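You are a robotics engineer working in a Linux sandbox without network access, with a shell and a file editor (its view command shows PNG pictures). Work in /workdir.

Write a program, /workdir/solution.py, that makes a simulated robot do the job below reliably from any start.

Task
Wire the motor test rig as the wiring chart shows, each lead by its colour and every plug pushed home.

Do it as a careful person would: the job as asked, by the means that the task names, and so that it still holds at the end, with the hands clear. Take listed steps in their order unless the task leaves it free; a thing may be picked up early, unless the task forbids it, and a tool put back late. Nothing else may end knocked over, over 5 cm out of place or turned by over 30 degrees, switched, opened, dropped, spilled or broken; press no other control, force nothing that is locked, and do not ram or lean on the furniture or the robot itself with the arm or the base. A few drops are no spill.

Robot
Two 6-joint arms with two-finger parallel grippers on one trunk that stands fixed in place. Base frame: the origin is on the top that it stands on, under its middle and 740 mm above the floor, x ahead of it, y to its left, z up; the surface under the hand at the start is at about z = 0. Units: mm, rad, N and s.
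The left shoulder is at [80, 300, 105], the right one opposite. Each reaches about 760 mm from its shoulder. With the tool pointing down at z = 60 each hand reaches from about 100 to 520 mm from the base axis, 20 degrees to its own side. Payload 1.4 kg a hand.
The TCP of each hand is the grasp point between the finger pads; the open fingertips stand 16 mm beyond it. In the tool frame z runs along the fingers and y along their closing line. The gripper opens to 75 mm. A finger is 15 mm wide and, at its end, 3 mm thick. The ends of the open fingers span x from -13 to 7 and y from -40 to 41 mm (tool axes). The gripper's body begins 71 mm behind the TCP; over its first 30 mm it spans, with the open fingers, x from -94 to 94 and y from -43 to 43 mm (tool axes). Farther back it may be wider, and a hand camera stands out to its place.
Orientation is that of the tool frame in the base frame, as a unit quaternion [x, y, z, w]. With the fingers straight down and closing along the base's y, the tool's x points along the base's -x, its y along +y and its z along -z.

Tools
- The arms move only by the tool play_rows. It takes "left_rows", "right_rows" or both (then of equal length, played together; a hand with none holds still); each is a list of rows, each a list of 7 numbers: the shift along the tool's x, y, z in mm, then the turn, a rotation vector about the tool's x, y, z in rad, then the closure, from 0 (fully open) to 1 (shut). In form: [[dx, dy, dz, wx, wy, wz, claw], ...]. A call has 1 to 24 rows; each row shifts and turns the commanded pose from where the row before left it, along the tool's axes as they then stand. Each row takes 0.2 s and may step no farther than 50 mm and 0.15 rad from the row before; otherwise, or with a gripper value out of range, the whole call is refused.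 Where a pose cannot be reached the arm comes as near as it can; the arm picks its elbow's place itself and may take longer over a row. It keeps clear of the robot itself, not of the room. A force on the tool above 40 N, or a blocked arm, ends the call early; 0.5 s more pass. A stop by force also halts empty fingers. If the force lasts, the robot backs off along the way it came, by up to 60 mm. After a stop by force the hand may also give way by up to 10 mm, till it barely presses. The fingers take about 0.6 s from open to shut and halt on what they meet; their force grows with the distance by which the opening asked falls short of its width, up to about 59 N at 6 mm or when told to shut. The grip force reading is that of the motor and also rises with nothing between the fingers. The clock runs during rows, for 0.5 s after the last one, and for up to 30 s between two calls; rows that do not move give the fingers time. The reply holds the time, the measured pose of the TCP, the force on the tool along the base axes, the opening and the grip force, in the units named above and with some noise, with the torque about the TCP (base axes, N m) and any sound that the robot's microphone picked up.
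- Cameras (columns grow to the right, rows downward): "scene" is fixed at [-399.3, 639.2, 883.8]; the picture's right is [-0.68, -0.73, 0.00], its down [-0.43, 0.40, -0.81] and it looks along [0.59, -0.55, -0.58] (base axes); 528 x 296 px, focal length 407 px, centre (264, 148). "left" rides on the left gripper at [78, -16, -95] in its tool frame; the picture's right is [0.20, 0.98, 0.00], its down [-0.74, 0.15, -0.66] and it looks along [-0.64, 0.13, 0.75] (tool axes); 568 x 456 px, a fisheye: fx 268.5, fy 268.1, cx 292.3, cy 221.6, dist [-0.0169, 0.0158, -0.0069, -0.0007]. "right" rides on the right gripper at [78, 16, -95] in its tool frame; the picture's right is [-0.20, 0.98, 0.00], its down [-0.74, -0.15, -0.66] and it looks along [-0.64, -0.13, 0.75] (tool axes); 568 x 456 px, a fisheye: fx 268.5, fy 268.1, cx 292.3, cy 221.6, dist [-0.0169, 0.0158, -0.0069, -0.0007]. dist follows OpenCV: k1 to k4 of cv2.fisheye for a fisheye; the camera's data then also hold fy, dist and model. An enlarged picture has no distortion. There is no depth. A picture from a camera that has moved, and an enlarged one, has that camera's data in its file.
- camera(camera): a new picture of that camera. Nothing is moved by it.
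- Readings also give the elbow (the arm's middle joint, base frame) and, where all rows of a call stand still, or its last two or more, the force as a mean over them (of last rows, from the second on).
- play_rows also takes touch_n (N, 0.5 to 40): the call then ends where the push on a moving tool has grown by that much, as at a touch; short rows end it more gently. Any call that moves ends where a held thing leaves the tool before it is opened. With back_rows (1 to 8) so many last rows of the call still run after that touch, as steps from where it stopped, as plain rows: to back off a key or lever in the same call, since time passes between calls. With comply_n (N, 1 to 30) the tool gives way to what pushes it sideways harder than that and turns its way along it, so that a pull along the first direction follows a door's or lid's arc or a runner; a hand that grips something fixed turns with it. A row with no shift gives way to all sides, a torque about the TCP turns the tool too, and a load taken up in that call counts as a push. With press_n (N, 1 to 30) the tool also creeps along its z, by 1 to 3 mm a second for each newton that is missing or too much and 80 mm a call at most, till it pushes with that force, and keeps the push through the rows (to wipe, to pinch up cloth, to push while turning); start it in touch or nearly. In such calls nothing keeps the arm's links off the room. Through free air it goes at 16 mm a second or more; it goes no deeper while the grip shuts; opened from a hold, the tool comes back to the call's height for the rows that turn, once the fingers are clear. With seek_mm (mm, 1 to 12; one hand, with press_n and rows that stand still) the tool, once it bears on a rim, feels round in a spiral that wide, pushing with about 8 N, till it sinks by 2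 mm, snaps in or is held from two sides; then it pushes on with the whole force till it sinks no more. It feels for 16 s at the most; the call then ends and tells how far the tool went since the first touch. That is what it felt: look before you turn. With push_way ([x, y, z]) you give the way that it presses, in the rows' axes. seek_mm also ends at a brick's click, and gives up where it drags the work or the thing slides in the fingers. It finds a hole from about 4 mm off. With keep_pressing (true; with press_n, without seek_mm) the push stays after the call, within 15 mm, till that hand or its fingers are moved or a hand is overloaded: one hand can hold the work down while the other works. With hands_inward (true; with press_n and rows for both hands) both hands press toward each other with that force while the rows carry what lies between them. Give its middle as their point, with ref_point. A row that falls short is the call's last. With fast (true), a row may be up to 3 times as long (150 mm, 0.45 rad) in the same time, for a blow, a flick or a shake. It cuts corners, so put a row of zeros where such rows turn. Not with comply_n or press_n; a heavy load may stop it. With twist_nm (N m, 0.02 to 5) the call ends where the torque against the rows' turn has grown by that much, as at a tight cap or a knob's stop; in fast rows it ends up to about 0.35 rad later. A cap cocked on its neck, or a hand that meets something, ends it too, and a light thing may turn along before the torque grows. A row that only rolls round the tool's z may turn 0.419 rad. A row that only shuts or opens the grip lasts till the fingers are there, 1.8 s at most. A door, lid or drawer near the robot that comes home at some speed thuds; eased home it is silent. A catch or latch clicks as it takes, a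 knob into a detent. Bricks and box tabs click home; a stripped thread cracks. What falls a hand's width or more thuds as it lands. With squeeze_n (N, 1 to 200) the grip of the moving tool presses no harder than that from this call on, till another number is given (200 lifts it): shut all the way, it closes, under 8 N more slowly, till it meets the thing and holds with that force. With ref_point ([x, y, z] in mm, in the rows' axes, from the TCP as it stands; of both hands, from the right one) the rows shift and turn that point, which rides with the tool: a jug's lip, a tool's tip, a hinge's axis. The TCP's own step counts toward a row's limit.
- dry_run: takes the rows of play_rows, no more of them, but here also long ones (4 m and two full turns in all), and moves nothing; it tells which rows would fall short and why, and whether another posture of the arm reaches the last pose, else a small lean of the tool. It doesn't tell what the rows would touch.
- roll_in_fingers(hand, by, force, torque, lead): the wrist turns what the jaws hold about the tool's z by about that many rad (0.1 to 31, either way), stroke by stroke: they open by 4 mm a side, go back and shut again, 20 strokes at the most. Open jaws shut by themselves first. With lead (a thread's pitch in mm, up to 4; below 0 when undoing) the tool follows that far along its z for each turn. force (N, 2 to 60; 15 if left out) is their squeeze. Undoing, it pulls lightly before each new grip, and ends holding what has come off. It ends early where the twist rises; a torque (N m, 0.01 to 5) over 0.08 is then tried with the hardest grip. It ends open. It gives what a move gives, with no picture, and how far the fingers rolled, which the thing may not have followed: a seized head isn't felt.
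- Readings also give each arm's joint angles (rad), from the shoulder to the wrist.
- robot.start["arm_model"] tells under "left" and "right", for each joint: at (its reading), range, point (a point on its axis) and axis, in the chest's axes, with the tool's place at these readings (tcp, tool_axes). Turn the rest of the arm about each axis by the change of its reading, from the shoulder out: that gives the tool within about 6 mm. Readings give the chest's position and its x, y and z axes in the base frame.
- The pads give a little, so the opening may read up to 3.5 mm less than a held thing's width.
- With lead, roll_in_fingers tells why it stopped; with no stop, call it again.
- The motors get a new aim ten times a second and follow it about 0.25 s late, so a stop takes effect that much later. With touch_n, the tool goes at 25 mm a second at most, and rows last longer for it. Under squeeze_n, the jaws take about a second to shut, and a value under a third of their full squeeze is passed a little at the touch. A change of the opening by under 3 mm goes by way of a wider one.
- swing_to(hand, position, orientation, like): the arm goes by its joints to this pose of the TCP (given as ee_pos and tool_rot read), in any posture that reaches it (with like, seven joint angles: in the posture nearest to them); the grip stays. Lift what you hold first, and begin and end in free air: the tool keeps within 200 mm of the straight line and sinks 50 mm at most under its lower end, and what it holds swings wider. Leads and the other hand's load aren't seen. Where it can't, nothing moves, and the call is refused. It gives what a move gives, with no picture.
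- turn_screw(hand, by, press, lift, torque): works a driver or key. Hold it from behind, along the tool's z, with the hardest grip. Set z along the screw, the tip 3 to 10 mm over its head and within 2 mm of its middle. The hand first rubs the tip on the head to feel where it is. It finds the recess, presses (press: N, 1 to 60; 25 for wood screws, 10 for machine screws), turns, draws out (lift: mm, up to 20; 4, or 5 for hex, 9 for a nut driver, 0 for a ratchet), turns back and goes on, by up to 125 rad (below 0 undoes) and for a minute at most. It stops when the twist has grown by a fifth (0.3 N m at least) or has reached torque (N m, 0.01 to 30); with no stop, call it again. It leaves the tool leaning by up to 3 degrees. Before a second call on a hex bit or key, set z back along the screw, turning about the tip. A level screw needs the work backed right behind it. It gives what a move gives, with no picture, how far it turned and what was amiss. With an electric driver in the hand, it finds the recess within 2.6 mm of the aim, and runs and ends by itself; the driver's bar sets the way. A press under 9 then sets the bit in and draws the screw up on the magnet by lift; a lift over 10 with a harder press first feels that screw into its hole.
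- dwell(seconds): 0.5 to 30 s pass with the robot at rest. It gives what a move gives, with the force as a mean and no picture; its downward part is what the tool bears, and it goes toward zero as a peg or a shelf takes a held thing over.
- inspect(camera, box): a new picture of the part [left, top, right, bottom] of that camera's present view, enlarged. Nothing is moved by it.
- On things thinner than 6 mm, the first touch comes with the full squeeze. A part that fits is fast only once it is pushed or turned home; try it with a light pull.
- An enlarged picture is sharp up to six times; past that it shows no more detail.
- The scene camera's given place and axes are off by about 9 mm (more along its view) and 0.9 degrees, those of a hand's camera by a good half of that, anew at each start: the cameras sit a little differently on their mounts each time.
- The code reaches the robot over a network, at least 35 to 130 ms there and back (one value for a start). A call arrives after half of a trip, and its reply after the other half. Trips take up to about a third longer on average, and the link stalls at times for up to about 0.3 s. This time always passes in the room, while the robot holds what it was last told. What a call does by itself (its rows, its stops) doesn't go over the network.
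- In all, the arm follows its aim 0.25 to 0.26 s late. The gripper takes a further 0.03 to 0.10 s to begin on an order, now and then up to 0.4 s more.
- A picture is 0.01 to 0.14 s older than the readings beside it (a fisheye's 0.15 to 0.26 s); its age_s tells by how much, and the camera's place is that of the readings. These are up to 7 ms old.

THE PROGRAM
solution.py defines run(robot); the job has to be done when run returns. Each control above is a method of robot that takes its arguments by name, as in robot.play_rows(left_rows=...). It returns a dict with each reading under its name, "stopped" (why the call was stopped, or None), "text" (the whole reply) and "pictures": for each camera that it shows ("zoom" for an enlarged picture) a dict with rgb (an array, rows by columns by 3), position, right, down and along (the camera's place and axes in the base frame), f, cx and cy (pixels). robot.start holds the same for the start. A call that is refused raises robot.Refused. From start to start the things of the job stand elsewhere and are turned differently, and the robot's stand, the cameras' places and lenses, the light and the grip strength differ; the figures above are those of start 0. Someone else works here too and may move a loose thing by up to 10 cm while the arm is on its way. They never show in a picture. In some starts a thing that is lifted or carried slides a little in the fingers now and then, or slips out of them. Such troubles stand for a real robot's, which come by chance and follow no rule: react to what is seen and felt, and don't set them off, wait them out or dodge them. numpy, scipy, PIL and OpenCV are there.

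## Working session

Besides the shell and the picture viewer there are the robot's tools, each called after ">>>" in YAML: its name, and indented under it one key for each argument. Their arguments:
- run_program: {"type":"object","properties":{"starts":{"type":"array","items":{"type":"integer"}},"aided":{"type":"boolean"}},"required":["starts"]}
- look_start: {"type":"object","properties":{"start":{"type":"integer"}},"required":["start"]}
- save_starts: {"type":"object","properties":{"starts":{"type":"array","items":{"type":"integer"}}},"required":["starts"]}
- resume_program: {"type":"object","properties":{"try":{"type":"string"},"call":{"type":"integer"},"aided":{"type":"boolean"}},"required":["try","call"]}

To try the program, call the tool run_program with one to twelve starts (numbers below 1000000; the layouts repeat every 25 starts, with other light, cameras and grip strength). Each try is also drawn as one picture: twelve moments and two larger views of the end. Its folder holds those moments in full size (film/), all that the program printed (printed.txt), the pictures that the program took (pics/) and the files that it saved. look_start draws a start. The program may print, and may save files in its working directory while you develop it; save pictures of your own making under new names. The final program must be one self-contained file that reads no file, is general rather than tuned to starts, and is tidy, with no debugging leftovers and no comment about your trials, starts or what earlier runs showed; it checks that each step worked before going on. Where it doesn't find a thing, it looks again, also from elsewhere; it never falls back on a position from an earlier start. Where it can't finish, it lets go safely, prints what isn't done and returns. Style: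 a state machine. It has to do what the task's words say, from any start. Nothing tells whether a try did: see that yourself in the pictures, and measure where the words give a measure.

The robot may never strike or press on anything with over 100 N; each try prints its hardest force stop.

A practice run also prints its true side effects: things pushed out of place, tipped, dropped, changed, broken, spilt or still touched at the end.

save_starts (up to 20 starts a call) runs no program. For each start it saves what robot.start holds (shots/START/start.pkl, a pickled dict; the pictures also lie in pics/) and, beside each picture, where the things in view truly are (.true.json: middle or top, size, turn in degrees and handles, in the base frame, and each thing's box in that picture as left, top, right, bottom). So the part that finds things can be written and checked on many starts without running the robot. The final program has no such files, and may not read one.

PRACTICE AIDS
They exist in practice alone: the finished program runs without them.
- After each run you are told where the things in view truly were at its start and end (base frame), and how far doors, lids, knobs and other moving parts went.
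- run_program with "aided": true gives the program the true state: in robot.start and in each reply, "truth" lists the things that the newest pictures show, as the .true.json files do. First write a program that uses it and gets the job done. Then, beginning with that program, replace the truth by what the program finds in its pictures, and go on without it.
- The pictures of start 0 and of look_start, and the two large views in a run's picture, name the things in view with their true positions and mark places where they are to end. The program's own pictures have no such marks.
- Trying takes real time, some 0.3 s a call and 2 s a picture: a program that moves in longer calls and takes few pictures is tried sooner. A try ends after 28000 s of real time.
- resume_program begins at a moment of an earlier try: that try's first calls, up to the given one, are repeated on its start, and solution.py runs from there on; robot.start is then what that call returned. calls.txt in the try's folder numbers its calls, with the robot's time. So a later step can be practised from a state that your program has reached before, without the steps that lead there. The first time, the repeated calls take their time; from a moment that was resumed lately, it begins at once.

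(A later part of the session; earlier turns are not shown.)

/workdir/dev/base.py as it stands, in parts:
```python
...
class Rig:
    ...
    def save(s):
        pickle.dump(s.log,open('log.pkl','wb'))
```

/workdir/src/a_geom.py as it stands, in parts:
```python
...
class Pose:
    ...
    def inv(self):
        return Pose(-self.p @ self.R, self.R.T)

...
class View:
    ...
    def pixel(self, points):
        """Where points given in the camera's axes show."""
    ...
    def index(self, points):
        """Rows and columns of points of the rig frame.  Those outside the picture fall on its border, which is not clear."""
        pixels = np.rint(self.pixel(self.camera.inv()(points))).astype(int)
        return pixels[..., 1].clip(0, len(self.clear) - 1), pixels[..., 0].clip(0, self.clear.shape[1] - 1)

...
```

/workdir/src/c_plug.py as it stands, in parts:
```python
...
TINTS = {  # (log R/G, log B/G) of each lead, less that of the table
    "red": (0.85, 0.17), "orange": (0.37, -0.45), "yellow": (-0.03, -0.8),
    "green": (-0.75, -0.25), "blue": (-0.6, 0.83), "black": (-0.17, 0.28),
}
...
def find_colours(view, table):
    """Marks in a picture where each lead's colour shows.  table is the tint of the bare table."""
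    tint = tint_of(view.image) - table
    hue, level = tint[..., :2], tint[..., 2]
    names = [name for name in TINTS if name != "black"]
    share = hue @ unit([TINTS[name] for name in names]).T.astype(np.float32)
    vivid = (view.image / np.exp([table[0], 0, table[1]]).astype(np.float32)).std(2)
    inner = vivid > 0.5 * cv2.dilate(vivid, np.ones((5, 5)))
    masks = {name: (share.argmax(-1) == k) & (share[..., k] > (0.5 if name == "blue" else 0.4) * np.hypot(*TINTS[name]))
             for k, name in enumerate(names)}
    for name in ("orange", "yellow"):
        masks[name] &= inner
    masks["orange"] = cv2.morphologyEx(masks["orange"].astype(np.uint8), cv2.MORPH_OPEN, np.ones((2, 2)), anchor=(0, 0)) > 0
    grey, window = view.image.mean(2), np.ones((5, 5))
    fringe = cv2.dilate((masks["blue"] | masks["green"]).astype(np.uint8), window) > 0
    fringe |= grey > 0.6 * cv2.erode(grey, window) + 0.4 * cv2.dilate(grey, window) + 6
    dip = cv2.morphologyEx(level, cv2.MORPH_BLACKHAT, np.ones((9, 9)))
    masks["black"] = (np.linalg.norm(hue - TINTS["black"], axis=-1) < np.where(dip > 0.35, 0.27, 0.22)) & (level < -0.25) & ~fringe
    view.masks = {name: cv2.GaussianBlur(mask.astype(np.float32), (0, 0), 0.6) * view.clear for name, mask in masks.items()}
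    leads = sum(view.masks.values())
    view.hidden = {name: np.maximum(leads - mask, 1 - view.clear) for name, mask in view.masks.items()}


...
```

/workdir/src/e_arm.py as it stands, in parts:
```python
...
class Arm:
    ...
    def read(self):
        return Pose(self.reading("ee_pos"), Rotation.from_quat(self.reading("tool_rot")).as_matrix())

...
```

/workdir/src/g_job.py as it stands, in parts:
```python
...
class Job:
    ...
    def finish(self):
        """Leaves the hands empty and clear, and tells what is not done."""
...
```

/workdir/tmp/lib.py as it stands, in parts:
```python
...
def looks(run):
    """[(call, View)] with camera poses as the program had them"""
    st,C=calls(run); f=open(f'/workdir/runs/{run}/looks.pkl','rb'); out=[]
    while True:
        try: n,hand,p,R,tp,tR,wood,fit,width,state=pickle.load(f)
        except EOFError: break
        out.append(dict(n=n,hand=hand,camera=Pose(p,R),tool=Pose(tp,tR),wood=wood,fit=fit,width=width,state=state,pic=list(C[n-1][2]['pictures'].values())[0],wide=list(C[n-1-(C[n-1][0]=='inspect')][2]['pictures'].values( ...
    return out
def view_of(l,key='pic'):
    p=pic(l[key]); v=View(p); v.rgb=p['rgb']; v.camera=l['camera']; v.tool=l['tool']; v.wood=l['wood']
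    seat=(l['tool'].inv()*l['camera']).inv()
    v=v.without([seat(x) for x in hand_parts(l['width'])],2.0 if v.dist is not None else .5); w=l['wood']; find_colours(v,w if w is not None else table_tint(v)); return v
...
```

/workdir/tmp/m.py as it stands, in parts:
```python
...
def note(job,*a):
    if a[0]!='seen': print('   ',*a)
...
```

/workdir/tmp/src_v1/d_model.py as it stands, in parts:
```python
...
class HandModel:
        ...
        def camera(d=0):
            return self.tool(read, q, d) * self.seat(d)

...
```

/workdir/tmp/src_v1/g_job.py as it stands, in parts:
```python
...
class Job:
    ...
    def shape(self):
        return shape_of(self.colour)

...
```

```bash
cd /workdir && cat src/g_job.py
```

```text
# ---------------------------------------------------------------- the job

FIRST_LOOKS = [((295, 135, 170), 0, 30), ((270, 200, 200), 0, 35), ((290, 40, 170), 0, 30), ((320, 220, 150), -10, 25)]
FURTHER_LOOKS = [((320, 220, 140), -15, 22), ((340, 150, 105), -20, 25)]  # all in the base frame, for the left hand
PARKED = ((230, 410, 190), 25, 15)
OVERVIEW = [((-105, 0, 140), 10), ((-225, 95, 150), 14), ((-225, -95, 150), 14)]  # from the middle of a stretch
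STRETCHES = (-320, -120, -530)
HALF_STRETCH = 190
PECKS = [(0, 0), (0, 0), (0, 1.3), (0, -1.3), (1.3, 0), (-1.3, 0)]
TRIES_PER_LEAD = 14
MOST_STEPS = 600
MOST_STEPS = 230  # dev


def base_pose(arm, place):
    (x, y, z), yaw, pitch = place
    return hand_pose((x, arm.side * y, z), arm.side * yaw, pitch)


class Job:
    """The state machine.  Each state is a method that returns the next one."""

    def __init__(self, robot):
        self.arms = [Arm(robot, hand) for hand in HANDS]
        self.lost = list(self.arms)  # those that have yet to find the rig
        self.arm = None  # the one at work; the other is parked
        self.loose = {colour: [] for colour in WIRING}
        self.seated, self.checked = set(), set()
        self.scenes = []  # those taken since a lead was last touched
        self.lines, self.sums = {}, {}  # how the cables run, and how they wind round each other
        self.tries = collections.Counter()
        self.stretches = list(STRETCHES)  # where to look next
        self.plug = self.jack = self.way = self.others = self.held = self.roll = self.taken_at = None
        self.pecks = 0

    def run(self):
        state = self.survey
        for _ in range(MOST_STEPS):
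            note(self, "STATE", state.__name__, self.plug and self.plug.colour, self.jack)  # dev
            state = state()
            if state is None:
                break
        self.finish()

    # ------------------------------------------------------------ helpers

    @property
    def holding(self):
        return self.arm.closure == 1 and (7 < self.arm.width < 15 if self.way.on_body else self.arm.width > 0.4)

    @property
    def all_loose(self):
        return [plug for plugs in self.loose.values() for plug in plugs]

    def open_jacks(self, colour):
        return [jack for jack in WIRING[colour] if jack not in self.seated]

    def look(self, point=None, size=70):
        plugs = [seated_pose(jack)(part) for jack in self.seated for part in shape_of(LEAD_OF[jack]).parts[:2]]
        if self.held:
            plugs += [(self.arm.tool * self.held)(part) for part in self.plug.shape.parts]
        return self.arm.look(point, size, plugs)

    def rise(self):
        """Takes the empty hand straight up out of the cables."""
        tool = self.arm.tool
        if tool.p[2] < 95:
            self.arm.move(tool.shifted((min(0, -40 - tool.p[0]), 0, 100 - tool.p[2])), step=SLOW, rest=0)

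    def employ(self, arm):
        """Parks the hand at work if another one is to take over."""
        if self.arm not in (None, arm):
            self.rise()
            self.arm.move(hand_pose((-130, self.arm.tool.p[1], 160), 0, 15))
            self.arm.steer(base_pose(self.arm, PARKED))
        if arm not in (None, self.arm):
            arm.steer(base_pose(arm, FURTHER_LOOKS[0]))
        self.arm = arm

    def bring(self, *poses):
        """Takes the held plug slowly through these poses.  Tells whether it got there."""
        return self.arm.move(*(pose * self.held.inv() for pose in poses), step=SLOW) and self.holding

    def ends(self, colour):
        """A lead's ends from left to right, each as its jack and its loose plug, as far as they are known."""
        jacks, plugs = self.open_jacks(colour), sorted(self.loose[colour], key=lambda plug: -plug.middle[1])
        if len(plugs) == 1:
            jacks = [min(jacks, key=lambda jack: abs(jack_point(jack)[1] - plugs[0].middle[1]))]
        loose = dict(zip(jacks, plugs))
        return [(jack, loose.get(jack)) for jack in WIRING[colour] if jack in loose or jack in self.seated]

    def other_end(self, plug):
        """The pose of the other plug of this lead, if it is known."""
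        poses = [other.pose if other else seated_pose(jack) for jack, other in self.ends(plug.colour) if other is not plug]
        return poses[0] if poses else None

    def jack_for(self, plug):
        return next(jack for jack, other in self.ends(plug.colour) if other is plug)

    def note_leads(self, scene):
        """Takes over what a new scene shows of the loose plugs, and of how the cables cross."""
        for colour, known in self.loose.items():
            wanted = len(self.open_jacks(colour))
            hits = scene.plugs(colour, wanted) if wanted else []
            note(self, "seen", colour, [(round(float(s), 2), p.p.round(), round(np.degrees(p.heading)), round(np.degrees(p.slope))) for s, p in hits]) if hits else 0  # dev
            seen = [Plug(colour, pose, scene) for score, pose in hits if score > 0.45 and abs(pose.p[1] - scene.middle) < 270]
            kept = [plug for plug in known if plug.scene in self.scenes or abs(plug.middle[1] - scene.middle) > HALF_STRETCH]
            self.loose[colour] = []
            for plug in sorted(seen[:wanted] + kept, key=lambda plug: (plug.scene not in self.scenes, abs(plug.middle[1] - plug.scene.middle))):
                if len(self.loose[colour]) < wanted and all(np.linalg.norm(plug.middle - other.middle) > 11 + 9 * (
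                        plug.scene is not other.scene) for other in self.loose[colour]):
                    self.loose[colour].append(plug)
        self.lines = {}
        for colour in WIRING:
            if len(ends := self.ends(colour)) == 2:
                halves = [plug if plug else Plug(colour, seated_pose(jack), scene) for jack, plug in ends]
                left, right = (np.vstack([half.pose.p, half.line]) for half in halves)
                self.lines[colour] = np.vstack([left, right[::-1]]), all(half.scene in self.scenes for half in halves)
        views = [view for scene in self.scenes for view in scene.views]
        self.sums = {pair: windings(views, pair, [self.lines[colour][0] for colour in pair]) for pair in FAR_APART
                     if all(self.lines.get(colour, (None, False))[1] for colour in pair)}
        note(self, "sums", {k: v for k, v in self.sums.items() if any(v)}) if any(any(v) for v in self.sums.values()) else 0  # dev

    def tangle(self, plug=None, goal=None):
        """How often leads that must come apart stay wound round each other, after this plug has gone to goal."""
        total = 0
        for pair, sums in self.sums.items():
            sums = list(sums)
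            if plug and plug.colour in pair:
                own = pair.index(plug.colour)
                way = np.array([goal, plug.pose.p] if self.jack_for(plug) == WIRING[plug.colour][0] else [plug.pose.p, goal])
                sums[own] += sum(sign for *_, sign in crossings(way, self.lines[pair[1 - own]][0]))
            total += min(map(abs, sums))
        return total

    def move_cost(self, plug, goal):
        """What speaks against taking a plug to this pose, for its own lead and for those it may wind round."""
        cost, end = 12 * self.tangle(plug, goal.p), self.other_end(plug)
        if end:
            cost += max(0, np.linalg.norm(goal.p - end.p) - 0.68 * CABLE_LENGTH[plug.colour]) / 10
            cost += 4 * ((plug.pose.p[1] - end.p[1]) * (goal.p[1] - end.p[1]) < 0)
        return cost + np.linalg.norm(goal.p - plug.pose.p) / (120 if len(self.open_jacks(plug.colour)) == 2 else 400)

    def drawback(self, jack, plug):
        """How much plugging this one in now would hinder the rest."""
        goal, end = seated_pose(jack), self.other_end(plug)
        rest = np.array([other.middle for other in self.all_loose if other is not plug]).reshape(-1, 3)
        cost = self.move_cost(plug, goal) + 1.5 * self.tries[jack] + 6 * sum(blocks(jack, point) for point in rest)
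        cable = cable_between(goal, end or plug.pose, CABLE_LENGTH[plug.colour])[:-6]
        return cost + 2.5 * np.exp(-(np.linalg.norm(rest[:, None, :2] - cable, axis=2).min(1) / 22) ** 2).sum()

    def free_spots(self, plug):
        """Costs and poses of places to lay a plug down, the best first."""
        jack, spots = self.jack_for(plug), []
        others = surroundings(plug, plug.scene, self.seated)
        others = others[cKDTree(plug.line[:30]).query(others)[0] > 8]
        taken = cKDTree(np.vstack([others] + [other.middle for other in self.all_loose if other is not plug])[:, :2])
        waiting = [other for other in JACKS if other not in self.seated and other != jack]
        for x in (-55, -80, -105, -130):
            for y in np.arange(-730, 45, 10.0):
                spot = lying(x, y, 0, plug.shape)
                gap = taken.query(spot(np.outer((8, -6, -20, -32), X))[:, :2])[0].min()
                cost = self.move_cost(plug, spot) + 8 * np.exp(-(gap / 14) ** 2) + abs(y - jack_point(jack)[1]) / 80
                cost += sum(2.5 * np.exp(-((y - jack_point(other)[1]) / 28) ** 2) + 8 * blocks(other, spot(-12 * X)) for other in waiting)
                spots.append((cost + 10 * (abs(y - plug.scene.middle) > 270), spot))
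        return sorted(spots, key=lambda spot: spot[0])

    def fit_held(self, view, slack):
        """Measures how the plug sits in the fingers.  Tells whether it was made out."""
        held, share, count = fit_plug([(view, self.arm.model.seat())], self.plug.colour, self.held,
                                      [1.2 * slack, 0.6, 0.8 * slack, 0.02, 0.05 * slack, 0.02])
        note(self, "in hand", (self.held.inv() * held).minus(Pose()) * (1, 1, 1, 57, 57, 57), round(share, 2), count, self.arm.width)  # dev
        if share < 0.5 or count < 12:
            return False
        self.held = held
        return True

    def see_seated(self, jack):
        """Looks at a jack from above.  Gives the pose of the plug in it, or None."""
        self.arm.move(hand_pose(jack_point(jack) + (-30, 0, 80), 0, 6))
        view = self.look(jack_point(jack) - 18 * X, 70)[-1]
        plug, share, count = fit_plug([(view, view.camera)], LEAD_OF[jack], seated_pose(jack).shifted(-1.5 * X), [3, 0.5, 0.5, 0.3, 0.03, 0.03])
        note(self, "seated", jack, plug.minus(seated_pose(jack)) * (1, 1, 1, 57, 57, 57), round(share, 2), count, view.fitting)  # dev
        return plug if share > 0.25 else None

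    # ------------------------------------------------------------ states

    def survey(self):
        """A hand finds the rig and learns its own errors."""
        self.employ(None)
        arm = self.arm = self.lost[-1]
        self.tries[arm.hand] += 1
        if self.tries[arm.hand] > 6:
            print(f"The {arm.hand} hand cannot find the rig.")
            return None
        arm.model = HandModel(arm.model.chain, arm.model.nominal_seat)
        arm.open_to(FULL_OPENING)
        arm.steer(base_pose(arm, FIRST_LOOKS[(self.tries[arm.hand] - 1) % len(FIRST_LOOKS)]))
        views = arm.look(afresh=True)
        if views[0].fitting < 80:
            return self.survey
        for place in FURTHER_LOOKS + [((245, y - 15 * self.tries[arm.hand], 85), 0, 12) for y in (200, 170)]:
            arm.steer(base_pose(arm, place))
            views += self.look()
        if arm.table is not None and arm.find_fingertips(views[-2:]):
            self.lost.remove(arm)
        note(self, arm.hand, [v.fitting for v in views], arm.model.state[:3], arm.model.state[12:15])  # dev
        return self.survey if self.lost else self.overview

    def overview(self):
        """Looks at a stretch of the table from three places."""
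        middle, shift = self.stretches[0], (self.tries["search"] % 3) * np.array([-18, 0, -12])
        places = [hand_pose(shift + p + middle * Y, 0, pitch) for p, pitch in OVERVIEW]
        base_y = self.arms[0].model.reading_for(places[0])[0].p[1]
        self.employ(max(self.arms, key=lambda arm: arm.side * base_y + 70 * (arm is self.arm)))
        self.rise()
        self.arm.open_to(0)
        views = []
        for place in places:
            self.arm.move(place)
            views += self.look()
        note(self, "over", middle, [view.fitting for view in views])  # dev
        if min(view.fitting for view in views) < 45:
            self.lost.append(self.arm)
            return self.survey
        scene = Scene(views, (-345, middle - 300, 2), (3, middle + 300, 95))
        self.scenes.append(scene)
        self.note_leads(scene)
        del self.stretches[0]
        return self.overview if self.stretches else self.choose

    def choose(self):
        """Picks the next plug, where it is to go, and the hand."""
        options = [(self.drawback(jack, plug) + 2 * (plug.scene not in self.scenes) + abs(plug.middle[1] - self.arm.tool.p[1]) / 250, jack, plug)
                   for colour in WIRING for jack, plug in self.ends(colour) if plug and self.tries[colour] < TRIES_PER_LEAD]
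        if self.tangle():
            options += [(self.free_spots(plug)[0][0], None, plug) for plug in self.all_loose if self.tries[plug.colour] < 3
                        and any(plug.colour in pair and all(sums) for pair, sums in self.sums.items())]
        note(self, "options", [(j and j[:1] + j[-2:], p.colour[:3], p.pose.p[:2].round(), round(float(c), 1)) for c, j, p in sorted(options, key=lambda o: o[0])[:6]])  # dev
        best = None
        for cost, jack, plug in sorted(options, key=lambda option: option[0]):
            if best and cost >= best[0]:
                break
            blockers = [other for other in self.all_loose if jack and other is not plug and blocks(jack, other.middle)]
            if blockers and self.tries[blockers[0].colour] < TRIES_PER_LEAD:
                jack, plug = None, blockers[0]
            for arm in self.arms:
                if way := way_to_grasp(arm, plug, jack, self.seated, plug.scene):
                    total = cost + min(way.cost, 8 + 0.2 * way.cost) + 1.0 * (arm is not self.arm)
                    note(self, "  way", plug.colour, jack, arm.hand, round(way.cost, 1), way.on_body, way.to_plug_in, round(total, 1))  # dev
                    if not best or total < best[0]:
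                        best = total, arm, jack, plug, way
        if not best:
            return self.search if len(self.seated) < len(JACKS) else self.inspect
        _, arm, self.jack, self.plug, self.way = best
        if self.plug.scene not in self.scenes or abs(self.plug.middle[1] - self.plug.scene.middle) > HALF_STRETCH:
            self.look_next_at(self.plug.middle[1])
            return self.overview
        self.employ(arm)
        self.tries.update([self.plug.colour, self.jack_for(self.plug)])
        return self.approach

    def look_next_at(self, y):
        """Sets the stretch that takes in the most loose plugs around this place."""
        near = [y] + [plug.middle[1] for plug in self.all_loose if abs(plug.middle[1] - y) < 250]
        self.stretches = [np.clip(np.clip((min(near) + max(near)) / 2, y - 120, y + 120), -620, -60)]

    def search(self):
        """Looks over the whole table again, each time from other places."""
        self.tries["search"] += 1
        if self.tries["search"] > 4:
            return self.inspect
        self.scenes = []
        self.stretches = [y + 45 * (self.tries["search"] % 3 - 1) for y in STRETCHES]
        return self.overview

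    def approach(self):
        """Looks at the plug from close by and settles the grasp."""
        arm, plug = self.arm, self.plug
        self.rise()
        arm.open_to(0)
        tool = self.way.tool
        above = hand_pose(tool.p + (0, 0, 95 - tool.p[2]), np.degrees(np.arctan2(-tool.R[0, 1], tool.R[1, 1])), 8)
        arm.move(above)
        steep = self.look()[0]
        arm.move(tool.shifted((0, 0, max(30, 82 - tool.p[2]))))
        view = self.look(plug.pose(-22 * X), 100)[-1]
        pose, share = settle(plug.scene.views + [steep, view], plug.colour, plug.pose)
        there = likeness([steep, view], plug.colour, pose(-plug.shape.body / 2 * X)[None], pose.R.T[:1])[0]
        note(self, "hover", pose.p, round(np.degrees(pose.heading)), round(np.degrees(pose.slope)), round(share, 2), round(there, 2), steep.fitting, view.fitting, (plug.pose.inv() * pose).p)  # dev
        if there < 0.3:
            return self.look_again
        near = Scene(plug.scene.views + [steep, view], np.r_[plug.middle[:2] - 85, 2], np.r_[np.minimum(plug.middle[:2] + 85, (3, 200)), 95])
        close = Plug(plug.colour, pose, near)
        self.way = way_to_grasp(arm, close, self.jack, self.seated, near)
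        if not self.way:
            return self.look_again
        note(self, "way", round(self.way.cost, 1), self.way.on_body, self.way.to_plug_in, (pose.inv() * self.way.tool)(FINGERTIP * (1, 0, 1)))  # dev
        plug.pose, self.others = pose, surroundings(close, near, self.seated)
        return self.grasp

    def grasp(self):
        """Comes down with shut fingers, parts what hangs in the way, and takes the plug."""
        arm, plug, tool = self.arm, self.plug, self.way.tool
        over, step = tool.shifted((plug.shape.half + 8) * Z), way_past(tool, self.others)
        note(self, "past", step, "out", way_out(plug, tool, self.others))  # dev
        if not arm.correct(tool.shifted(step + max(30, 70 - tool.p[2]) * Z), over.shifted(step), over):
            return self.let_go
        arm.open_to(OPENING)
        arm.correct(over, over)
        arm.correct(tool.shifted(2 * Z), step=5)
        view = self.look(plug.pose(-15 * X), 60)[-1]
        flat = plug.pose.p[2] == plug.shape.half or abs(plug.pose.slope) < 0.01
        seen, share, count = fit_plug([(view, view.camera)], plug.colour, plug.pose, [3, 3, 0.3 if flat else 1, 0.01, 0.02, 0.15])
        note(self, "low", (plug.pose.inv() * seen).p, round(share, 2), count, view.fitting, "err", (seen * plug.pose.inv() * tool).minus(arm.tool)[:3])  # dev
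        if share > 0.5 and count > 20 and self.way.on_body:
            tool, plug.pose = seen * plug.pose.inv() * tool, seen
        for _ in range(3):
            arm.correct(tool, step=5)
            if (np.abs(tool.minus(arm.tool)[:3]) < (1.5, 2, 1.5)).all():
                break
        arm.grip(0)
        note(self, "shut err", tool.minus(arm.tool)[:3], arm.width)  # dev
        if not self.holding:
            return self.let_go
        self.held = arm.tool.inv() * plug.pose
        self.held = between_fingers(self.held) if self.way.on_body else self.held
        self.taken_at, self.pecks = arm.tool * self.held, 0
        return self.lift

    def lift(self):
        """Draws the plug out from under what lies over it, and raises it above the cables."""
        here, arm = self.taken_at, self.arm
        back = here.shifted(2 * Z - way_out(self.plug, arm.tool, self.others) * turn(here.heading * Z) @ X)
        if clearance(back * self.held.inv(), self.seated) < 2:
            back = here
        high = back.shifted((min(0, -45 - back.p[0]), 0, max(15, 72 - back.p[2])))
        if not self.bring(back, high):
            return self.put_back
        self.roll = way_in(arm, self.held, self.jack, self.seated) if self.way.to_plug_in else None
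        return self.set_down if self.roll is None else self.carry

    def carry(self):
        staged = staged_pose(self.jack, self.roll)
        return self.check_grip if self.bring(staged.shifted(14 * Z), staged) else self.put_back

    def check_grip(self):
        """Sees how the plug sits in the fingers."""
        view = self.look((self.arm.tool * self.held)(-20 * X), 60)[-1]
        if not self.fit_held(view, 1) and not self.fit_held(view, 4):
            return self.set_down
        self.roll = way_in(self.arm, self.held, self.jack, self.seated)
        return self.set_down if self.roll is None else self.line_up

    def line_up(self):
        """Brings the pin before the hole, by sight."""
        arm, pin = self.arm, self.plug.shape.pin
        ready = seated_pose(self.jack, self.roll).shifted((-pin - 4, *PECKS[self.pecks]))
        if not self.bring(ready.shifted((-14, 0, 14)), ready.shifted(-4 * X)):
            return self.put_back
        miss = np.inf
        for _ in range(5):
            if miss > 2:
                self.look(jack_point(self.jack), 110)
            miss = np.linalg.norm((ready(pin * X) - (arm.tool * self.held)(pin * X))[1:])
            note(self, "miss", ready(pin * X) - (arm.tool * self.held)(pin * X), (ready * self.held.inv()).minus(arm.tool)[3:] * 57)  # dev
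            if miss < 0.8:
                break
            arm.correct(ready * self.held.inv())
        return self.push if self.holding else self.let_go

    def push(self):
        """Feeds the pin in and pushes harder by steps till the plug clicks."""
        arm, pin = self.arm, self.plug.shape.pin
        home = seated_pose(self.jack, self.roll).shifted((0, *PECKS[self.pecks])) * self.held.inv()
        arm.clicked = False
        arm.correct(home.shifted((3 - pin) * X), step=4)
        for force in (2, 4, 7, 10, 13, 16, 19):
            short = max(0, -(arm.tool * self.held).p[0])
            note(self, "push", force, "short", round(short, 1), home.minus(arm.tool) * (1, 1, 1, 57, 57, 57), arm.reading("contact_force"), arm.clicked)  # dev
            if force >= 10 and short > pin - 2 and not arm.clicked:
                break
            goal, last = home.shifted(min(0, 2 - short) * X), arm.clicked or force == 16 and short > 6
            if not arm.bear(goal, force * X, (goal * self.held)(pin * X)) or last or arm.clicked and force >= 16:
                break
        note(self, "pushed", home.minus(arm.tool) * (1, 1, 1, 57, 57, 57), arm.reading("contact_force"), arm.clicked)  # dev
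        if arm.clicked:
            arm.bear(home, 1.0 * X, jack_point(self.jack))
            return self.release
        self.pecks += 1
        out = seated_pose(self.jack, self.roll).shifted(-(pin + 12) * X)
        if not self.bring(out, staged_pose(self.jack, self.roll)):
            return self.let_go
        return self.check_grip if self.pecks < len(PECKS) else self.set_down

    def release(self):
        """Lets go of the seated plug and sees that it stays."""
        self.arm.grip(OPENING)
        self.held = None
        self.loose[self.plug.colour].remove(self.plug)
        self.seated.add(self.jack)
        self.arm.move(self.arm.tool * Pose(-30 * Z), step=SLOW, rest=0)
        if not self.see_seated(self.jack):
            self.seated.remove(self.jack)
        return self.look_again

    def set_down(self):
        """Lays the plug on a free spot, straight and near its jack, to be taken anew."""
        arm, here = self.arm, self.arm.tool * self.held
        for cost, spot in self.free_spots(self.plug)[:60]:
            for share in (0, 0.4, 0.7, 1):
                goal = Pose(spot.p, turn(share * here.heading * Z) @ (np.eye(3) if self.way.on_body else turn(-here.heading * Z) @ here.R))
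                tool = goal * self.held.inv()
                tool = tool.shifted((1.5 - tool(FINGERTIP)[2]) * Z) if not self.way.on_body or tool(FINGERTIP)[2] < 1.5 else tool
                if tool(CAMERA_HOUSING)[:, 2].min() > 5 and clearance(tool, self.seated) > 3 and arm.reaches(tool, tool.shifted(60 * Z)):
                    goal = tool * self.held
                    note(self, "spot", round(cost, 1), goal.p, share)  # dev
                    if not self.bring(goal.shifted(65 * Z), goal.shifted(14 * Z)):
                        return self.put_back
                    self.look()
                    arm.correct(tool, step=5)
                    self.plug.pose = goal
                    return self.let_go
        return self.put_back

    def put_back(self):
        """Takes the plug, if it is still held, back to where it lay."""
        if self.holding:
            here = self.arm.tool * self.held
            self.bring(Pose((*self.taken_at.p[:2], max(here.p[2], self.taken_at.p[2] + 2)), self.taken_at.R), self.taken_at.shifted(2 * Z))
        return self.let_go

    def let_go(self):
        self.arm.grip(OPENING)
        self.held = None
        return self.look_again

    def look_again(self):
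        """Whatever was touched may have moved the rest."""
        self.scenes, self.checked = [], set()
        places = [plug.middle[1] for plug in self.all_loose]
        if not places:
            return self.search if len(self.seated) < len(JACKS) else self.inspect
        self.look_next_at(min(places, key=lambda y: abs(y - self.arm.tool.p[1])))
        return self.overview

    def inspect(self):
        """Looks at every plug once more."""
        for jack in sorted(self.seated - self.checked, key=lambda jack: -self.arm.side * jack_point(jack)[1]):
            above = hand_pose(jack_point(jack) + (-30, 0, 80), 0, 6)
            self.employ(max(self.arms, key=lambda arm: (arm.reaches(above), arm is self.arm)))
            self.rise()
            if not self.see_seated(jack):
                self.seated.remove(jack)
                return self.search
            self.checked.add(jack)
        return None

    def finish(self):
        """Leaves the hands empty and clear, and tells what is not done."""
        if self.held:
            self.put_back()
            self.let_go()
        self.employ(None)
        for jack, colour in LEAD_OF.items():
            if jack not in self.seated:
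                print(f"Not done: the {colour} lead is not in {jack}.")


def run(robot):
    Job(robot).run()
```

```bash
cd /workdir && cat dev/rec.py dev/sheet.py dev/stops.py tmp/lib.py tmp/m.py; nproc; free -g; df -h . | tail -1; ls runs | tail -30
```

```text
# ---- development only: record every call
import pickle as _pickle, time as _time
np.set_printoptions(suppress=True, linewidth=220, precision=2)
class _Recorder:
    def __init__(s, robot):
        s._r = robot; s.start = robot.start; s.Refused = robot.Refused; s.calls = []; s.f = open('calls.pkl', 'wb')
        _pickle.dump(robot.start, s.f)
    def __getattr__(s, name):
        def call(**kw):
            try: r = getattr(s._r, name)(**kw)
            except s.Refused as e:
                _pickle.dump((name, kw, str(e)), s.f); s.calls.append(name); raise
            s.calls.append(name)
            slim = dict(r, pictures={k: {a: b for a, b in p.items() if a != 'rgb'} for k, p in r.get('pictures', {}).items()})
            _pickle.dump((name, kw, slim), s.f); s.f.flush()
            return r
        return call
_run = run
def run(robot):
    _run(robot if type(robot).__name__ == 'Replay' else _Recorder(robot))
def note(job, *a):
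    arm = job.arm or job.arms[0]
    t = max(x.reply['t'] for x in job.arms)
    print(len(getattr(arm.robot, 'calls', ())), f'{t:.0f}s', arm.hand[0], *a, ('STOP ' + str(arm.reply['stopped'])[:90]) if arm.reply.get('stopped') else '', flush=True, file=_notes)
_look = Arm.look
def _logged_look(self, *a, **k):
    vs = _look(self, *a, **k); v = vs[-1]; tool = v.camera * self.model.seat().inv()
    if type(self.robot).__name__ != 'Replay':
        with open('looks.pkl', 'ab') as f:
            _pickle.dump((len(self.robot.calls), self.hand, v.camera.p, v.camera.R, tool.p, tool.R, self.table, v.fitting, self.width, self.model.state.copy()), f)
    return vs
Arm.look = _logged_look
_notes = open('notes.txt', 'a')
# sheet.py run n1 n2 ... | a-b   [-c cols] [-w width] [-k zoom|wide]
import sys,glob,argparse,os
from PIL import Image, ImageDraw
p=argparse.ArgumentParser();p.add_argument('run');p.add_argument('n',nargs='+');p.add_argument('-c',type=int,default=4);p.add_argument('-w',type=int,default=380);p.add_argument('-k',default='');p.add_argument('-o',default='/workdir/tmp/a.png')
p.add_argument('-f',type=int,default=0);p.add_argument('-m',type=int,default=16);p.add_argument('-t',type=float,default=0)
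a=p.parse_args()
files=sorted((f for f in glob.glob(f'/workdir/runs/{a.run}/pics/*.png') if not os.path.basename(f).startswith('000')),key=lambda f:int(os.path.basename(f).split('_')[0]))
nums=[int(l.split()[0]) for l in open(f'/workdir/runs/{a.run}/calls.txt') if l.split()[-1] in('camera','inspect')]
fs=dict(zip(nums,files))
if a.n==['over']: a.n=[str(n) for n in sorted({int(l.split()[0]) for l in open(f'/workdir/runs/{a.run}/printed.txt') if ' over ' in l})][a.f:a.f+a.m]
if a.k: fs={n:f for n,f in fs.items() if ('zoom' in f)==(a.k=='zoom')}
sel=[]
for n in a.n:
    if '-' in n: lo,hi=map(int,n.split('-')); sel+=[k for k in sorted(fs) if lo<=k<=hi]
    else: sel.append(max(k for k in fs if k<=int(n)))
ims=[]
for k in sel:
    im=Image.open(fs[k]).convert('RGB'); im=im if 'scene' in fs[k] else im.rotate(180); im=im.crop((0,int(a.t*im.height),im.width,im.height)) if 'zoom' not in fs[k] else im; im=im.resize((a.w,int(im.height*a.w/im.width)),Image.LANCZOS)
    ImageDraw.Draw(im).text((3,3),f'{k} '+os.path.basename(fs[k]).split('_')[1][:-4],fill=(255,255,0)); ims.append(im)
h=max(i.height for i in ims); W=Image.new('RGB',(a.w*min(a.c,len(ims)),h*((len(ims)+a.c-1)//a.c)))
for k,i in enumerate(ims): W.paste(i,(k%a.c*a.w,k//a.c*h))
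W.save(a.o)
import sys; exec(open('/workdir/tmp/lib.py').read())
for run in sys.argv[1:]:
    st,C=calls(run); print(run)
    for i,(n,kw,r) in enumerate(C):
        if isinstance(r,str): print(i+1,'REFUSED',r[:150]); continue
        if n!='play_rows': continue
        h='left' if 'left_rows' in kw else 'right'
        heard=[l for l in r['text'].splitlines() if l.startswith('heard')]
        if r['stopped'] or heard: print(' ',i+1,h[0],len(kw[h+'_rows']),np.round(r[h+'_ee_pos']),np.round(r[h+'_contact_force']),heard,(r['stopped'] or '')[11:135])
import pickle,time,sys,os,json
from PIL import Image
src=''.join(open(f'/workdir/src/{n}.py').read() for n in ('a_geom','b_rig','c_plug','d_model') if os.path.exists(f'/workdir/src/{n}.py')); exec(src)
np.set_printoptions(suppress=True,linewidth=200,precision=2)
def survey(run):
    log=[l for l in pickle.load(open(f'runs/{run}/log.pkl','rb')) if l[0]=='rig']
    st=pickle.load(open(f"shots/{run.split('start')[1]}/start.pkl",'rb')); M={}; out=[]
    for h in HANDS:
        read=Pose(st[h+'_ee_pos'],Rotation.from_quat(st[h+'_tool_rot']).as_matrix())
        m=M[h]=HandModel(Chain(st['arm_model'][h],st['chest position']),read.inv()*View(st['pictures'][h]).as_read); m.ok=False
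        L=[(log[i],log[i+1]) for i in range(0,len(log),2) if log[i][2]==h][::-1]; L[0],L[1]=L[1],L[0]
        for rep in range(2):
          for (t,k,_,r,l),z in L:
            v=View(r['pictures'][h]); q=np.array(l[h+'_joint angles'])[m.chain.joints]; read=v.as_read*m.nominal_seat.inv()
            n=m.follow(v,q,afresh=not m.ok); m.ok=True
            v.tool=m.tool(read,q); v.camera=v.tool*m.seat(); v.n=n; v.hand=h; v.rgb=r['pictures'][h]['rgb']; v.read=read; v.q=q
            v.zoom=View(z[3]['pictures']['zoom']); v.zoom.camera=v.camera; v.zoom.tool=v.tool; v.zoom.rgb=z[3]['pictures']['zoom']['rgb']
            if rep: out.append(v)
    return M,out
def ray(v,u):
    m=(np.asarray(u,float)-v.centre)/v.focal
    if v.dist is None: return unit(np.r_[m,1])
    d=np.linalg.norm(m); th=d
    for _ in range(6): th=d/np.polyval([*v.dist[::-1],1],th**2)
    return np.r_[m*np.sin(th)/d,np.cos(th)]
def draw_plug(im,v,cam,plug,colour,col=(255,0,255),S=1):
    sh=shape_of(colour); ic=cam.inv()*plug; pts=outline(sh,ic.inv().p)[0]
    for u in v.pixel(ic(np.r_[pts,[[sh.pin,0,0]]])): cv2.circle(im,tuple(int(round(x)) for x in (u+.5)*S-.5),1,col,-1)
def calls(run):
    f=open(f'/workdir/runs/{run}/calls.pkl','rb'); start=pickle.load(f); out=[]
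    pics=sorted(p for p in os.listdir(f'/workdir/runs/{run}/pics') if p.endswith('.png') and not p.startswith('000'))
    pics.sort(key=lambda p:int(p.split('_')[0]))
    while True:
        try: c=pickle.load(f)
        except EOFError: break
        if not isinstance(c[2],str):
            for k,p in c[2]['pictures'].items(): p['file']=f'/workdir/runs/{run}/pics/'+pics.pop(0)
        out.append(c)
    return start,out
def pic(p): return dict(p,rgb=np.array(Image.open(p['file']).convert('RGB')))
def load_views(f='tmp/Vall.pkl'):
    Vs=[]
    for d in pickle.load(open(f,'rb')):
        v=View.__new__(View); v.__dict__=d; z=View.__new__(View); z.__dict__=d['zoom']; v.zoom=z; Vs.append(v)
    return Vs
def looks(run):
    """[(call, View)] with camera poses as the program had them"""
    st,C=calls(run); f=open(f'/workdir/runs/{run}/looks.pkl','rb'); out=[]
    while True:
        try: n,hand,p,R,tp,tR,wood,fit,width,state=pickle.load(f)
        except EOFError: break
        out.append(dict(n=n,hand=hand,camera=Pose(p,R),tool=Pose(tp,tR),wood=wood,fit=fit,width=width,state=state,pic=list(C[n-1][2]['pictures'].values())[0],wide=list(C[n-1-(C[n-1][0]=='inspect')][2]['pictures'].values())[0]))
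    return out
def view_of(l,key='pic'):
    p=pic(l[key]); v=View(p); v.rgb=p['rgb']; v.camera=l['camera']; v.tool=l['tool']; v.wood=l['wood']
    seat=(l['tool'].inv()*l['camera']).inv()
    v=v.without([seat(x) for x in hand_parts(l['width'])],2.0 if v.dist is not None else .5); w=l['wood']; find_colours(v,w if w is not None else table_tint(v)); return v
exec(open('/workdir/src/e_arm.py').read())
def mosaic(vs,x0=0,x1=-380,y0=130,y1=-760,res=1.0,z=3):
    xs,ys=np.arange(x0,x1,-res),np.arange(y0,y1,-res); T=np.stack(np.broadcast_arrays(xs[:,None],ys[None],z),-1)
    best=np.zeros(T.shape[:2]); out=np.zeros(T.shape,np.uint8)
    for v in vs:
        u=v.pixel(v.camera.inv()(T)); w=sample(v.clear,u)*unit(v.camera.p-T)[...,2]; m=w>best; best[m]=w[m]; out[m]=sample(v.rgb,u)[m]
    return out

RGB=dict(red=(255,0,0),orange=(255,140,0),yellow=(255,255,0),green=(0,200,0),blue=(60,100,255),black=(0,0,0))
def draw_scene(sc,y0,plugs=(),lines=(),W=640,S=1.0,photo=True):
    """top view: photo mosaic | cloud, brightness by height"""
    m=mosaic(sc.views,x0=0,x1=-350,y0=y0,y1=y0-W,res=1/S).copy(); im=np.full_like(m,150)
    P=lambda p:(int((y0-p[1])*S),int(-p[0]*S))
    pts=sorted(((p[2],c,p) for c,cl in sc.clouds.items() for p in cl),key=lambda t:t[0])
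    for z,c,p in pts:
        k=min(1,max(0,(z-8)/70)); cv2.circle(im,P(p),max(1,int(S)),tuple(float(a*(1-k)+255*k) for a in RGB[c]),-1)
    for c,pl in plugs:
        for t in (m,im): cv2.line(t,P(pl(-26*X)),P(pl.p),(255,0,255),1); cv2.circle(t,P(pl.p),2,(255,255,255),-1)
    for ln in lines: cv2.polylines(im,[np.array([P(p) for p in ln],np.int32)],False,(255,255,255),1)
    return m,im
# offline: choose on recorded overviews
exec(open('/workdir/tmp/lib.py').read())
exec(open('/workdir/src/f_plan.py').read()); exec(open('/workdir/src/g_job.py').read())
def note(job,*a):
    if a[0]!='seen': print('   ',*a)
class Rb: pass
for run in sys.argv[1:]:
    st,C=calls(run); rb=Rb(); st['pictures']={h:dict(p,rgb=p['rgb']) for h,p in st['pictures'].items()}; rb.start=st
    J=Job(rb); L=looks(run)
    for arm in J.arms: arm.model.state=[l for l in L if l['hand']==arm.hand][-1]['state']; arm.steer=lambda *a,**k:True
    L=[l for l in L if l['width']<30]; J.arm=J.arms[0]; print(run); t0=time.time()
    groups=((L[:3],-150),(L[3:6],-510),([L[2],L[6],L[7],L[4]],-320)) if run[:3]=='013' else [([l for l in L if abs(l['tool'].p[1]-y)<170],y) for y in (-150,-320,-520)]
    for vs,yc in groups:
        sc=Scene([view_of(l) for l in vs],(-345,yc-300,2),(3,yc+300,95)); J.scenes.append(sc); J.note_leads(sc)
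    print({c:len(p) for c,p in J.loose.items()},round(time.time()-t0,1)); t0=time.time()
    print(J.choose().__name__,J.plug.colour,J.jack,round(time.time()-t0,1))
    if J.jack is None: print([(round(c,1),s.p) for c,s in J.free_spots(J.plug)[:3]])
2
               total        used        free      shared  buff/cache   available
Mem:               3           0           3           0           0           3
Swap:              0           0           0
/dev/vda        252G  3.6G   78G   5% /
009_start0
010_start0
010_start7
011_start0
011_start3
011_start7
012_start25
012_start26
012_start27
012_start28
012_start29
012_start30
012_start31
012_start32
012_start33
012_start34
012_start35
012_start36
013_start12
013_start13
013_start14
013_start15
013_start16
013_start17
013_start18
013_start19
013_start20
013_start21
013_start22
013_start23
```

```bash
cd /workdir && python3 - <<'E'
import re
s=open('src/g_job.py').read()
s=s.replace("""            state = state()
            if state is None:
                break
        self.finish()
""","""            try:
                state = state()
            except Exception as trouble:
                note(self, "EXC", __import__("traceback").format_exc())  # dev
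                print(f"Trouble while in state {state.__name__}: {trouble!r}")
                self.tries["trouble"] += 1
                state = None if self.tries["trouble"] > 3 else self.put_back if self.held else self.look_again
            if state is None:
                break
        self.finish()
""")
open('src/g_job.py','w').write(s)
s=open('dev/sheet.py').read().replace('printed.txt','notes.txt'); open('dev/sheet.py','w').write(s)
E
sed -i 's/if a\[0\]!=.seen.: print/if a[0]!="seen" or a[1]=="black": print/' tmp/m.py; python3 tmp/m.py 013_start20 012_start27
```

```text
013_start20
    seen black [(0.57, array([-67.,  45.,   6.]), -7, 0), (0.41, array([-74.,  -9.,   0.]), 14, -23)]
    seen black [(0.54, array([-77., -16.,  11.]), -7, 7), (0.49, array([-94., -34.,  22.]), -71, 33), (0.31, array([-120.,  -26.,   17.]), -172, 5)]
{'red': 2, 'black': 1, 'orange': 2, 'yellow': 2, 'blue': 2, 'green': 2} 16.7
    options [('s -', 'bla', array([-67.,  45.]), 1.4), ('s +', 'red', array([-103., -130.]), 2.5), ('c +', 'red', array([-126., -185.]), 3.4), ('c C', 'gre', array([-133., -425.]), 4.3), ('tUT', 'ora', array([ -23., -241.]), 5.0), ('m 2', 'gre', array([-132., -482.]), 6.6)]
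      way black supply - left 9.3 True True 10.7
      way black supply - right 9.9 True True 12.3
      way red supply + left 0.2 True True 2.7
      way red supply + right 0.7 True True 4.3
approach red supply + 1.5
012_start27
    seen black [(0.46, array([-87.,  30.,   6.]), -6, 0), (0.37, array([-97., -35.,  15.]), -16, 19), (0.37, array([-90.,  23.,  15.]), -14, 9)]
    seen black [(0.42, array([-96., -30.,   5.]), 5, -14)]
    sums {('orange', 'blue'): [1, 1]}
    seen black [(0.29, array([-210., -814.,   63.]), -50, -33), (0.26, array([-229., -821.,   85.]), -95, 4)]
    sums {('orange', 'blue'): [1, 1]}
{'red': 2, 'black': 1, 'orange': 2, 'yellow': 2, 'blue': 2, 'green': 2} 27.8
    options [(None, 'ora', array([ -94., -295.]), 5.9), (None, 'blu', array([ -17., -365.]), 7.6), ('s -', 'bla', array([-87.,  30.]), 13.5), (None, 'ora', array([ -97., -242.]), 13.9), ('s +', 'red', array([ -34., -144.]), 14.6), ('c C', 'gre', array([ -70., -472.]), 15.4)]
      way orange None left 9.3 False False 15.2
      way orange None right 6.4 True False 13.3
      way blue None left 8.0 False False 15.7
      way blue None right 0.9 True False 9.6
approach blue None 4.9
[(np.float64(7.6), array([-130. , -220. ,    5.5])), (np.float64(11.0), array([-130. , -230. ,    5.5])), (np.float64(11.2), array([-130. , -210. ,    5.5]))]
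```

```bash
cd /workdir && cat > tmp/k.py <<'E'
exec(open('/workdir/tmp/lib.py').read())
rows=[]
for run in sys.argv[1:]:
    L=[l for l in looks(run) if l['width']<30]
    vs=L[:3] if run[:3]=='013' else [l for l in L if abs(l['tool'].p[1]+150)<170][:3]
    r=[]
    for l in vs:
        v=view_of(l); c=v.pixel(v.camera.inv()([-120,0,5.])).astype(int); 
        box=(slice(max(0,c[1]-75),max(0,c[1]-75)+150),slice(max(0,c[0]-100),max(0,c[0]-100)+200))
        a=np.zeros((150,200,3),np.uint8); b=a.copy(); t=v.rgb[box]; a[:t.shape[0],:t.shape[1]]=t
        m=(v.masks['black'][box][...,None]*255*np.ones(3)).astype(np.uint8); b[:t.shape[0],:t.shape[1]]=m
        r.append(np.vstack([a[::-1,::-1],b[::-1,::-1]]))
    rows.append(cv2.resize(np.hstack(r),None,fx=2.2,fy=2.2,interpolation=cv2.INTER_CUBIC))
Image.fromarray(np.vstack(rows)).save('tmp/a.png')
E
python3 tmp/k.py 013_start20 012_start27
```

```text
(no output)
```

View /workdir/tmp/a.png

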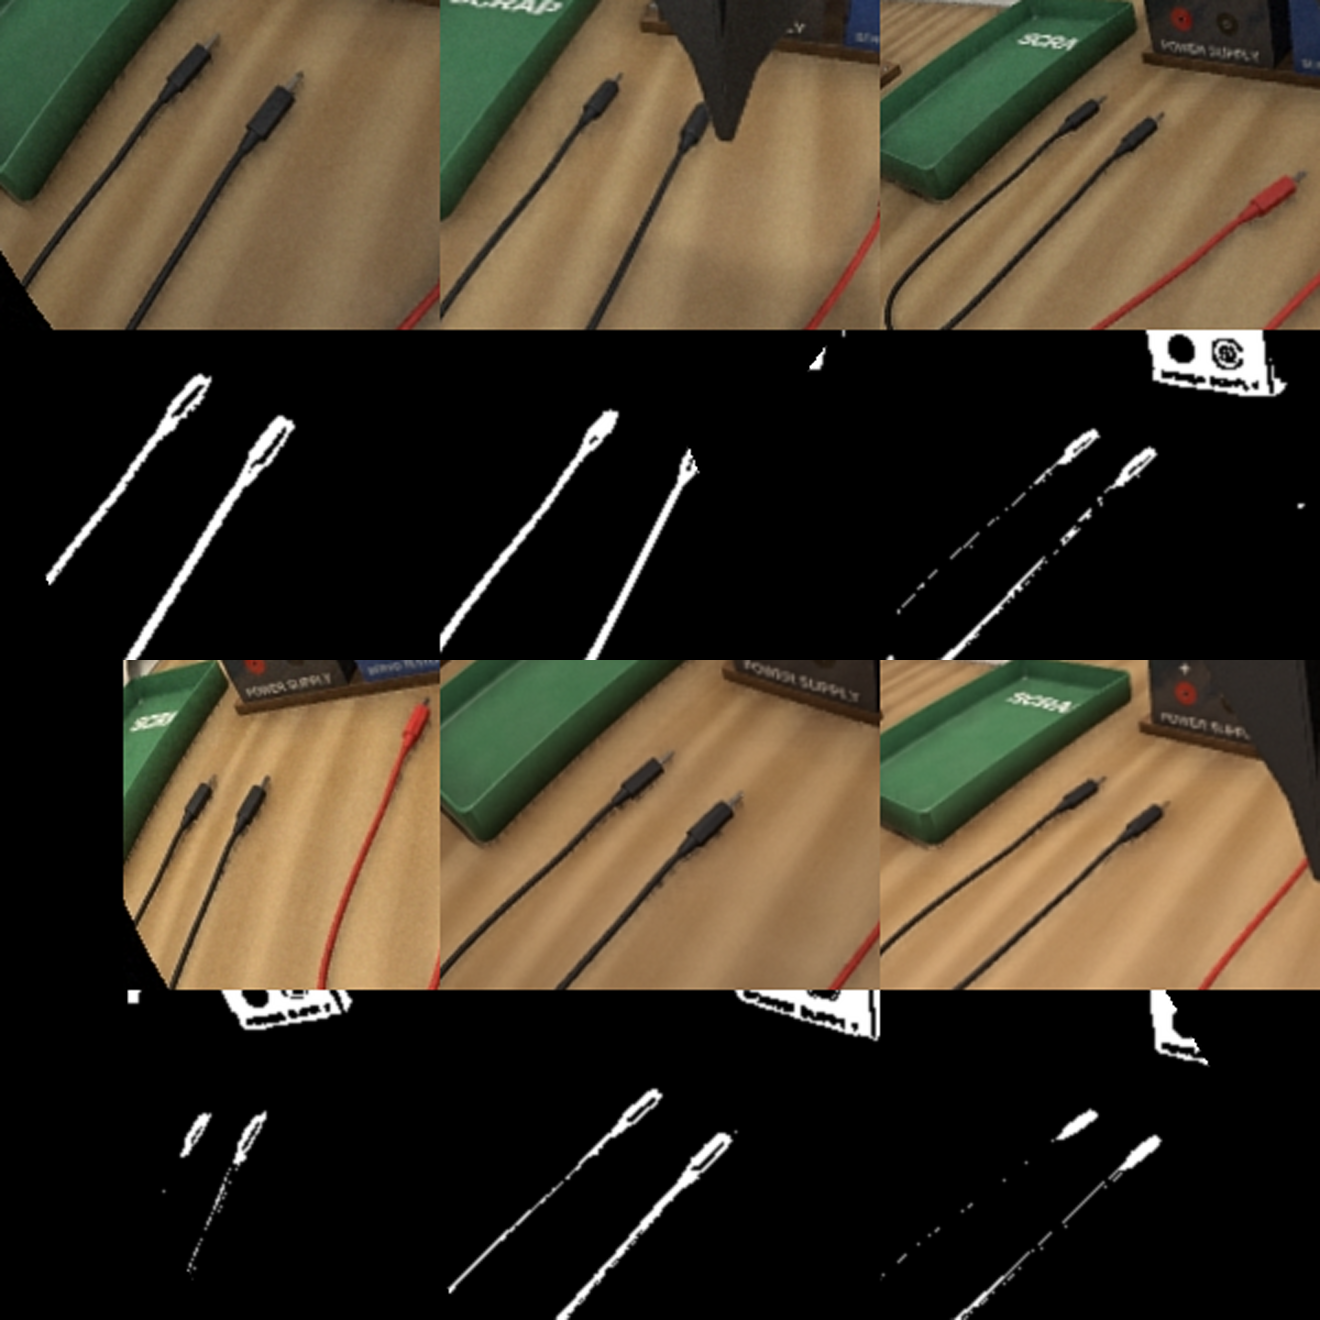

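```bash
cd /workdir && python3 - <<'E'
s=open('src/c_plug.py').read()
a=s.index("    grey, window = view.image.mean(2), np.ones((5, 5))")
b=s.index("    view.masks = {name: cv2.GaussianBlur")
s=s[:a]+"""    grey, window = view.image.mean(2), np.ones((5, 5))
    darkest, lightest = cv2.erode(grey, window), cv2.dilate(grey, window)
    fringe = cv2.dilate((masks["blue"] | masks["green"]).astype(np.uint8), window) > 0
    fringe |= (grey > 0.5 * (darkest + lightest) + 3) & (level > -0.55)
    thin = (cv2.morphologyEx(level, cv2.MORPH_BLACKHAT, np.ones((7, 7))) > 0.35) & (cv2.dilate(sum(masks.values()).astype(np.uint8), np.ones((9, 9))) == 0)
    masks["black"] = (np.linalg.norm(hue - TINTS["black"], axis=-1) < np.where(thin, 0.34, 0.22)) & (level < -0.25) & ~fringe
"""+s[b:]
open('src/c_plug.py','w').write(s)
E
python3 tmp/k.py 013_start20 012_start27; python3 tmp/m.py 013_start20 012_start27
```

```text
013_start20
    seen black [(0.86, array([-74., -13.,   6.]), -5, 0), (0.8, array([-67.,  46.,   6.]), -7, 0)]
    seen black [(0.78, array([-75., -13.,   6.]), -6, 0), (0.64, array([-91., -31.,  20.]), -63, 33), (0.53, array([-98., -37.,  26.]), -69, 34)]
{'red': 2, 'black': 2, 'orange': 2, 'yellow': 2, 'blue': 2, 'green': 2} 18.7
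    options [('c +', 'red', array([-126., -185.]), 3.4), ('c C', 'gre', array([-133., -425.]), 4.3), ('tUT', 'ora', array([ -23., -241.]), 5.0), ('s -', 'bla', array([-67.,  46.]), 5.9), ('m 2', 'gre', array([-132., -482.]), 6.6), ('m 3', 'blu', array([ -61., -417.]), 6.7)]
      way red controller + left 0.7 True True 4.1
      way red controller + right 0.7 True True 5.1
approach red controller + 0.1
012_start27
    seen black [(0.62, array([-87.,  29.,   6.]), -7, 0), (0.6, array([-94., -30.,   5.]), -5, 0)]
    seen black [(0.57, array([-94., -27.,   5.]), -1, 0)]
    sums {('orange', 'blue'): [1, 1]}
    sums {('orange', 'blue'): [1, 1]}
{'red': 2, 'black': 2, 'orange': 2, 'yellow': 2, 'blue': 2, 'green': 2} 26.7
    options [(None, 'ora', array([ -94., -295.]), 5.9), (None, 'blu', array([ -17., -365.]), 7.6), (None, 'ora', array([ -97., -242.]), 13.9), ('c C', 'gre', array([ -70., -472.]), 15.4), (None, 'blu', array([ -28., -423.]), 15.4), ('s +', 'red', array([ -34., -144.]), 15.7)]
      way orange None left 9.3 False False 15.2
      way orange None right 6.4 True False 13.3
      way blue None left 8.0 False False 15.7
      way blue None right 0.8 True False 9.5
approach blue None 4.7
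[(np.float64(7.6), array([-130. , -220. ,    5.5])), (np.float64(11.0), array([-130. , -230. ,    5.5])), (np.float64(11.2), array([-130. , -210. ,    5.5]))]
```

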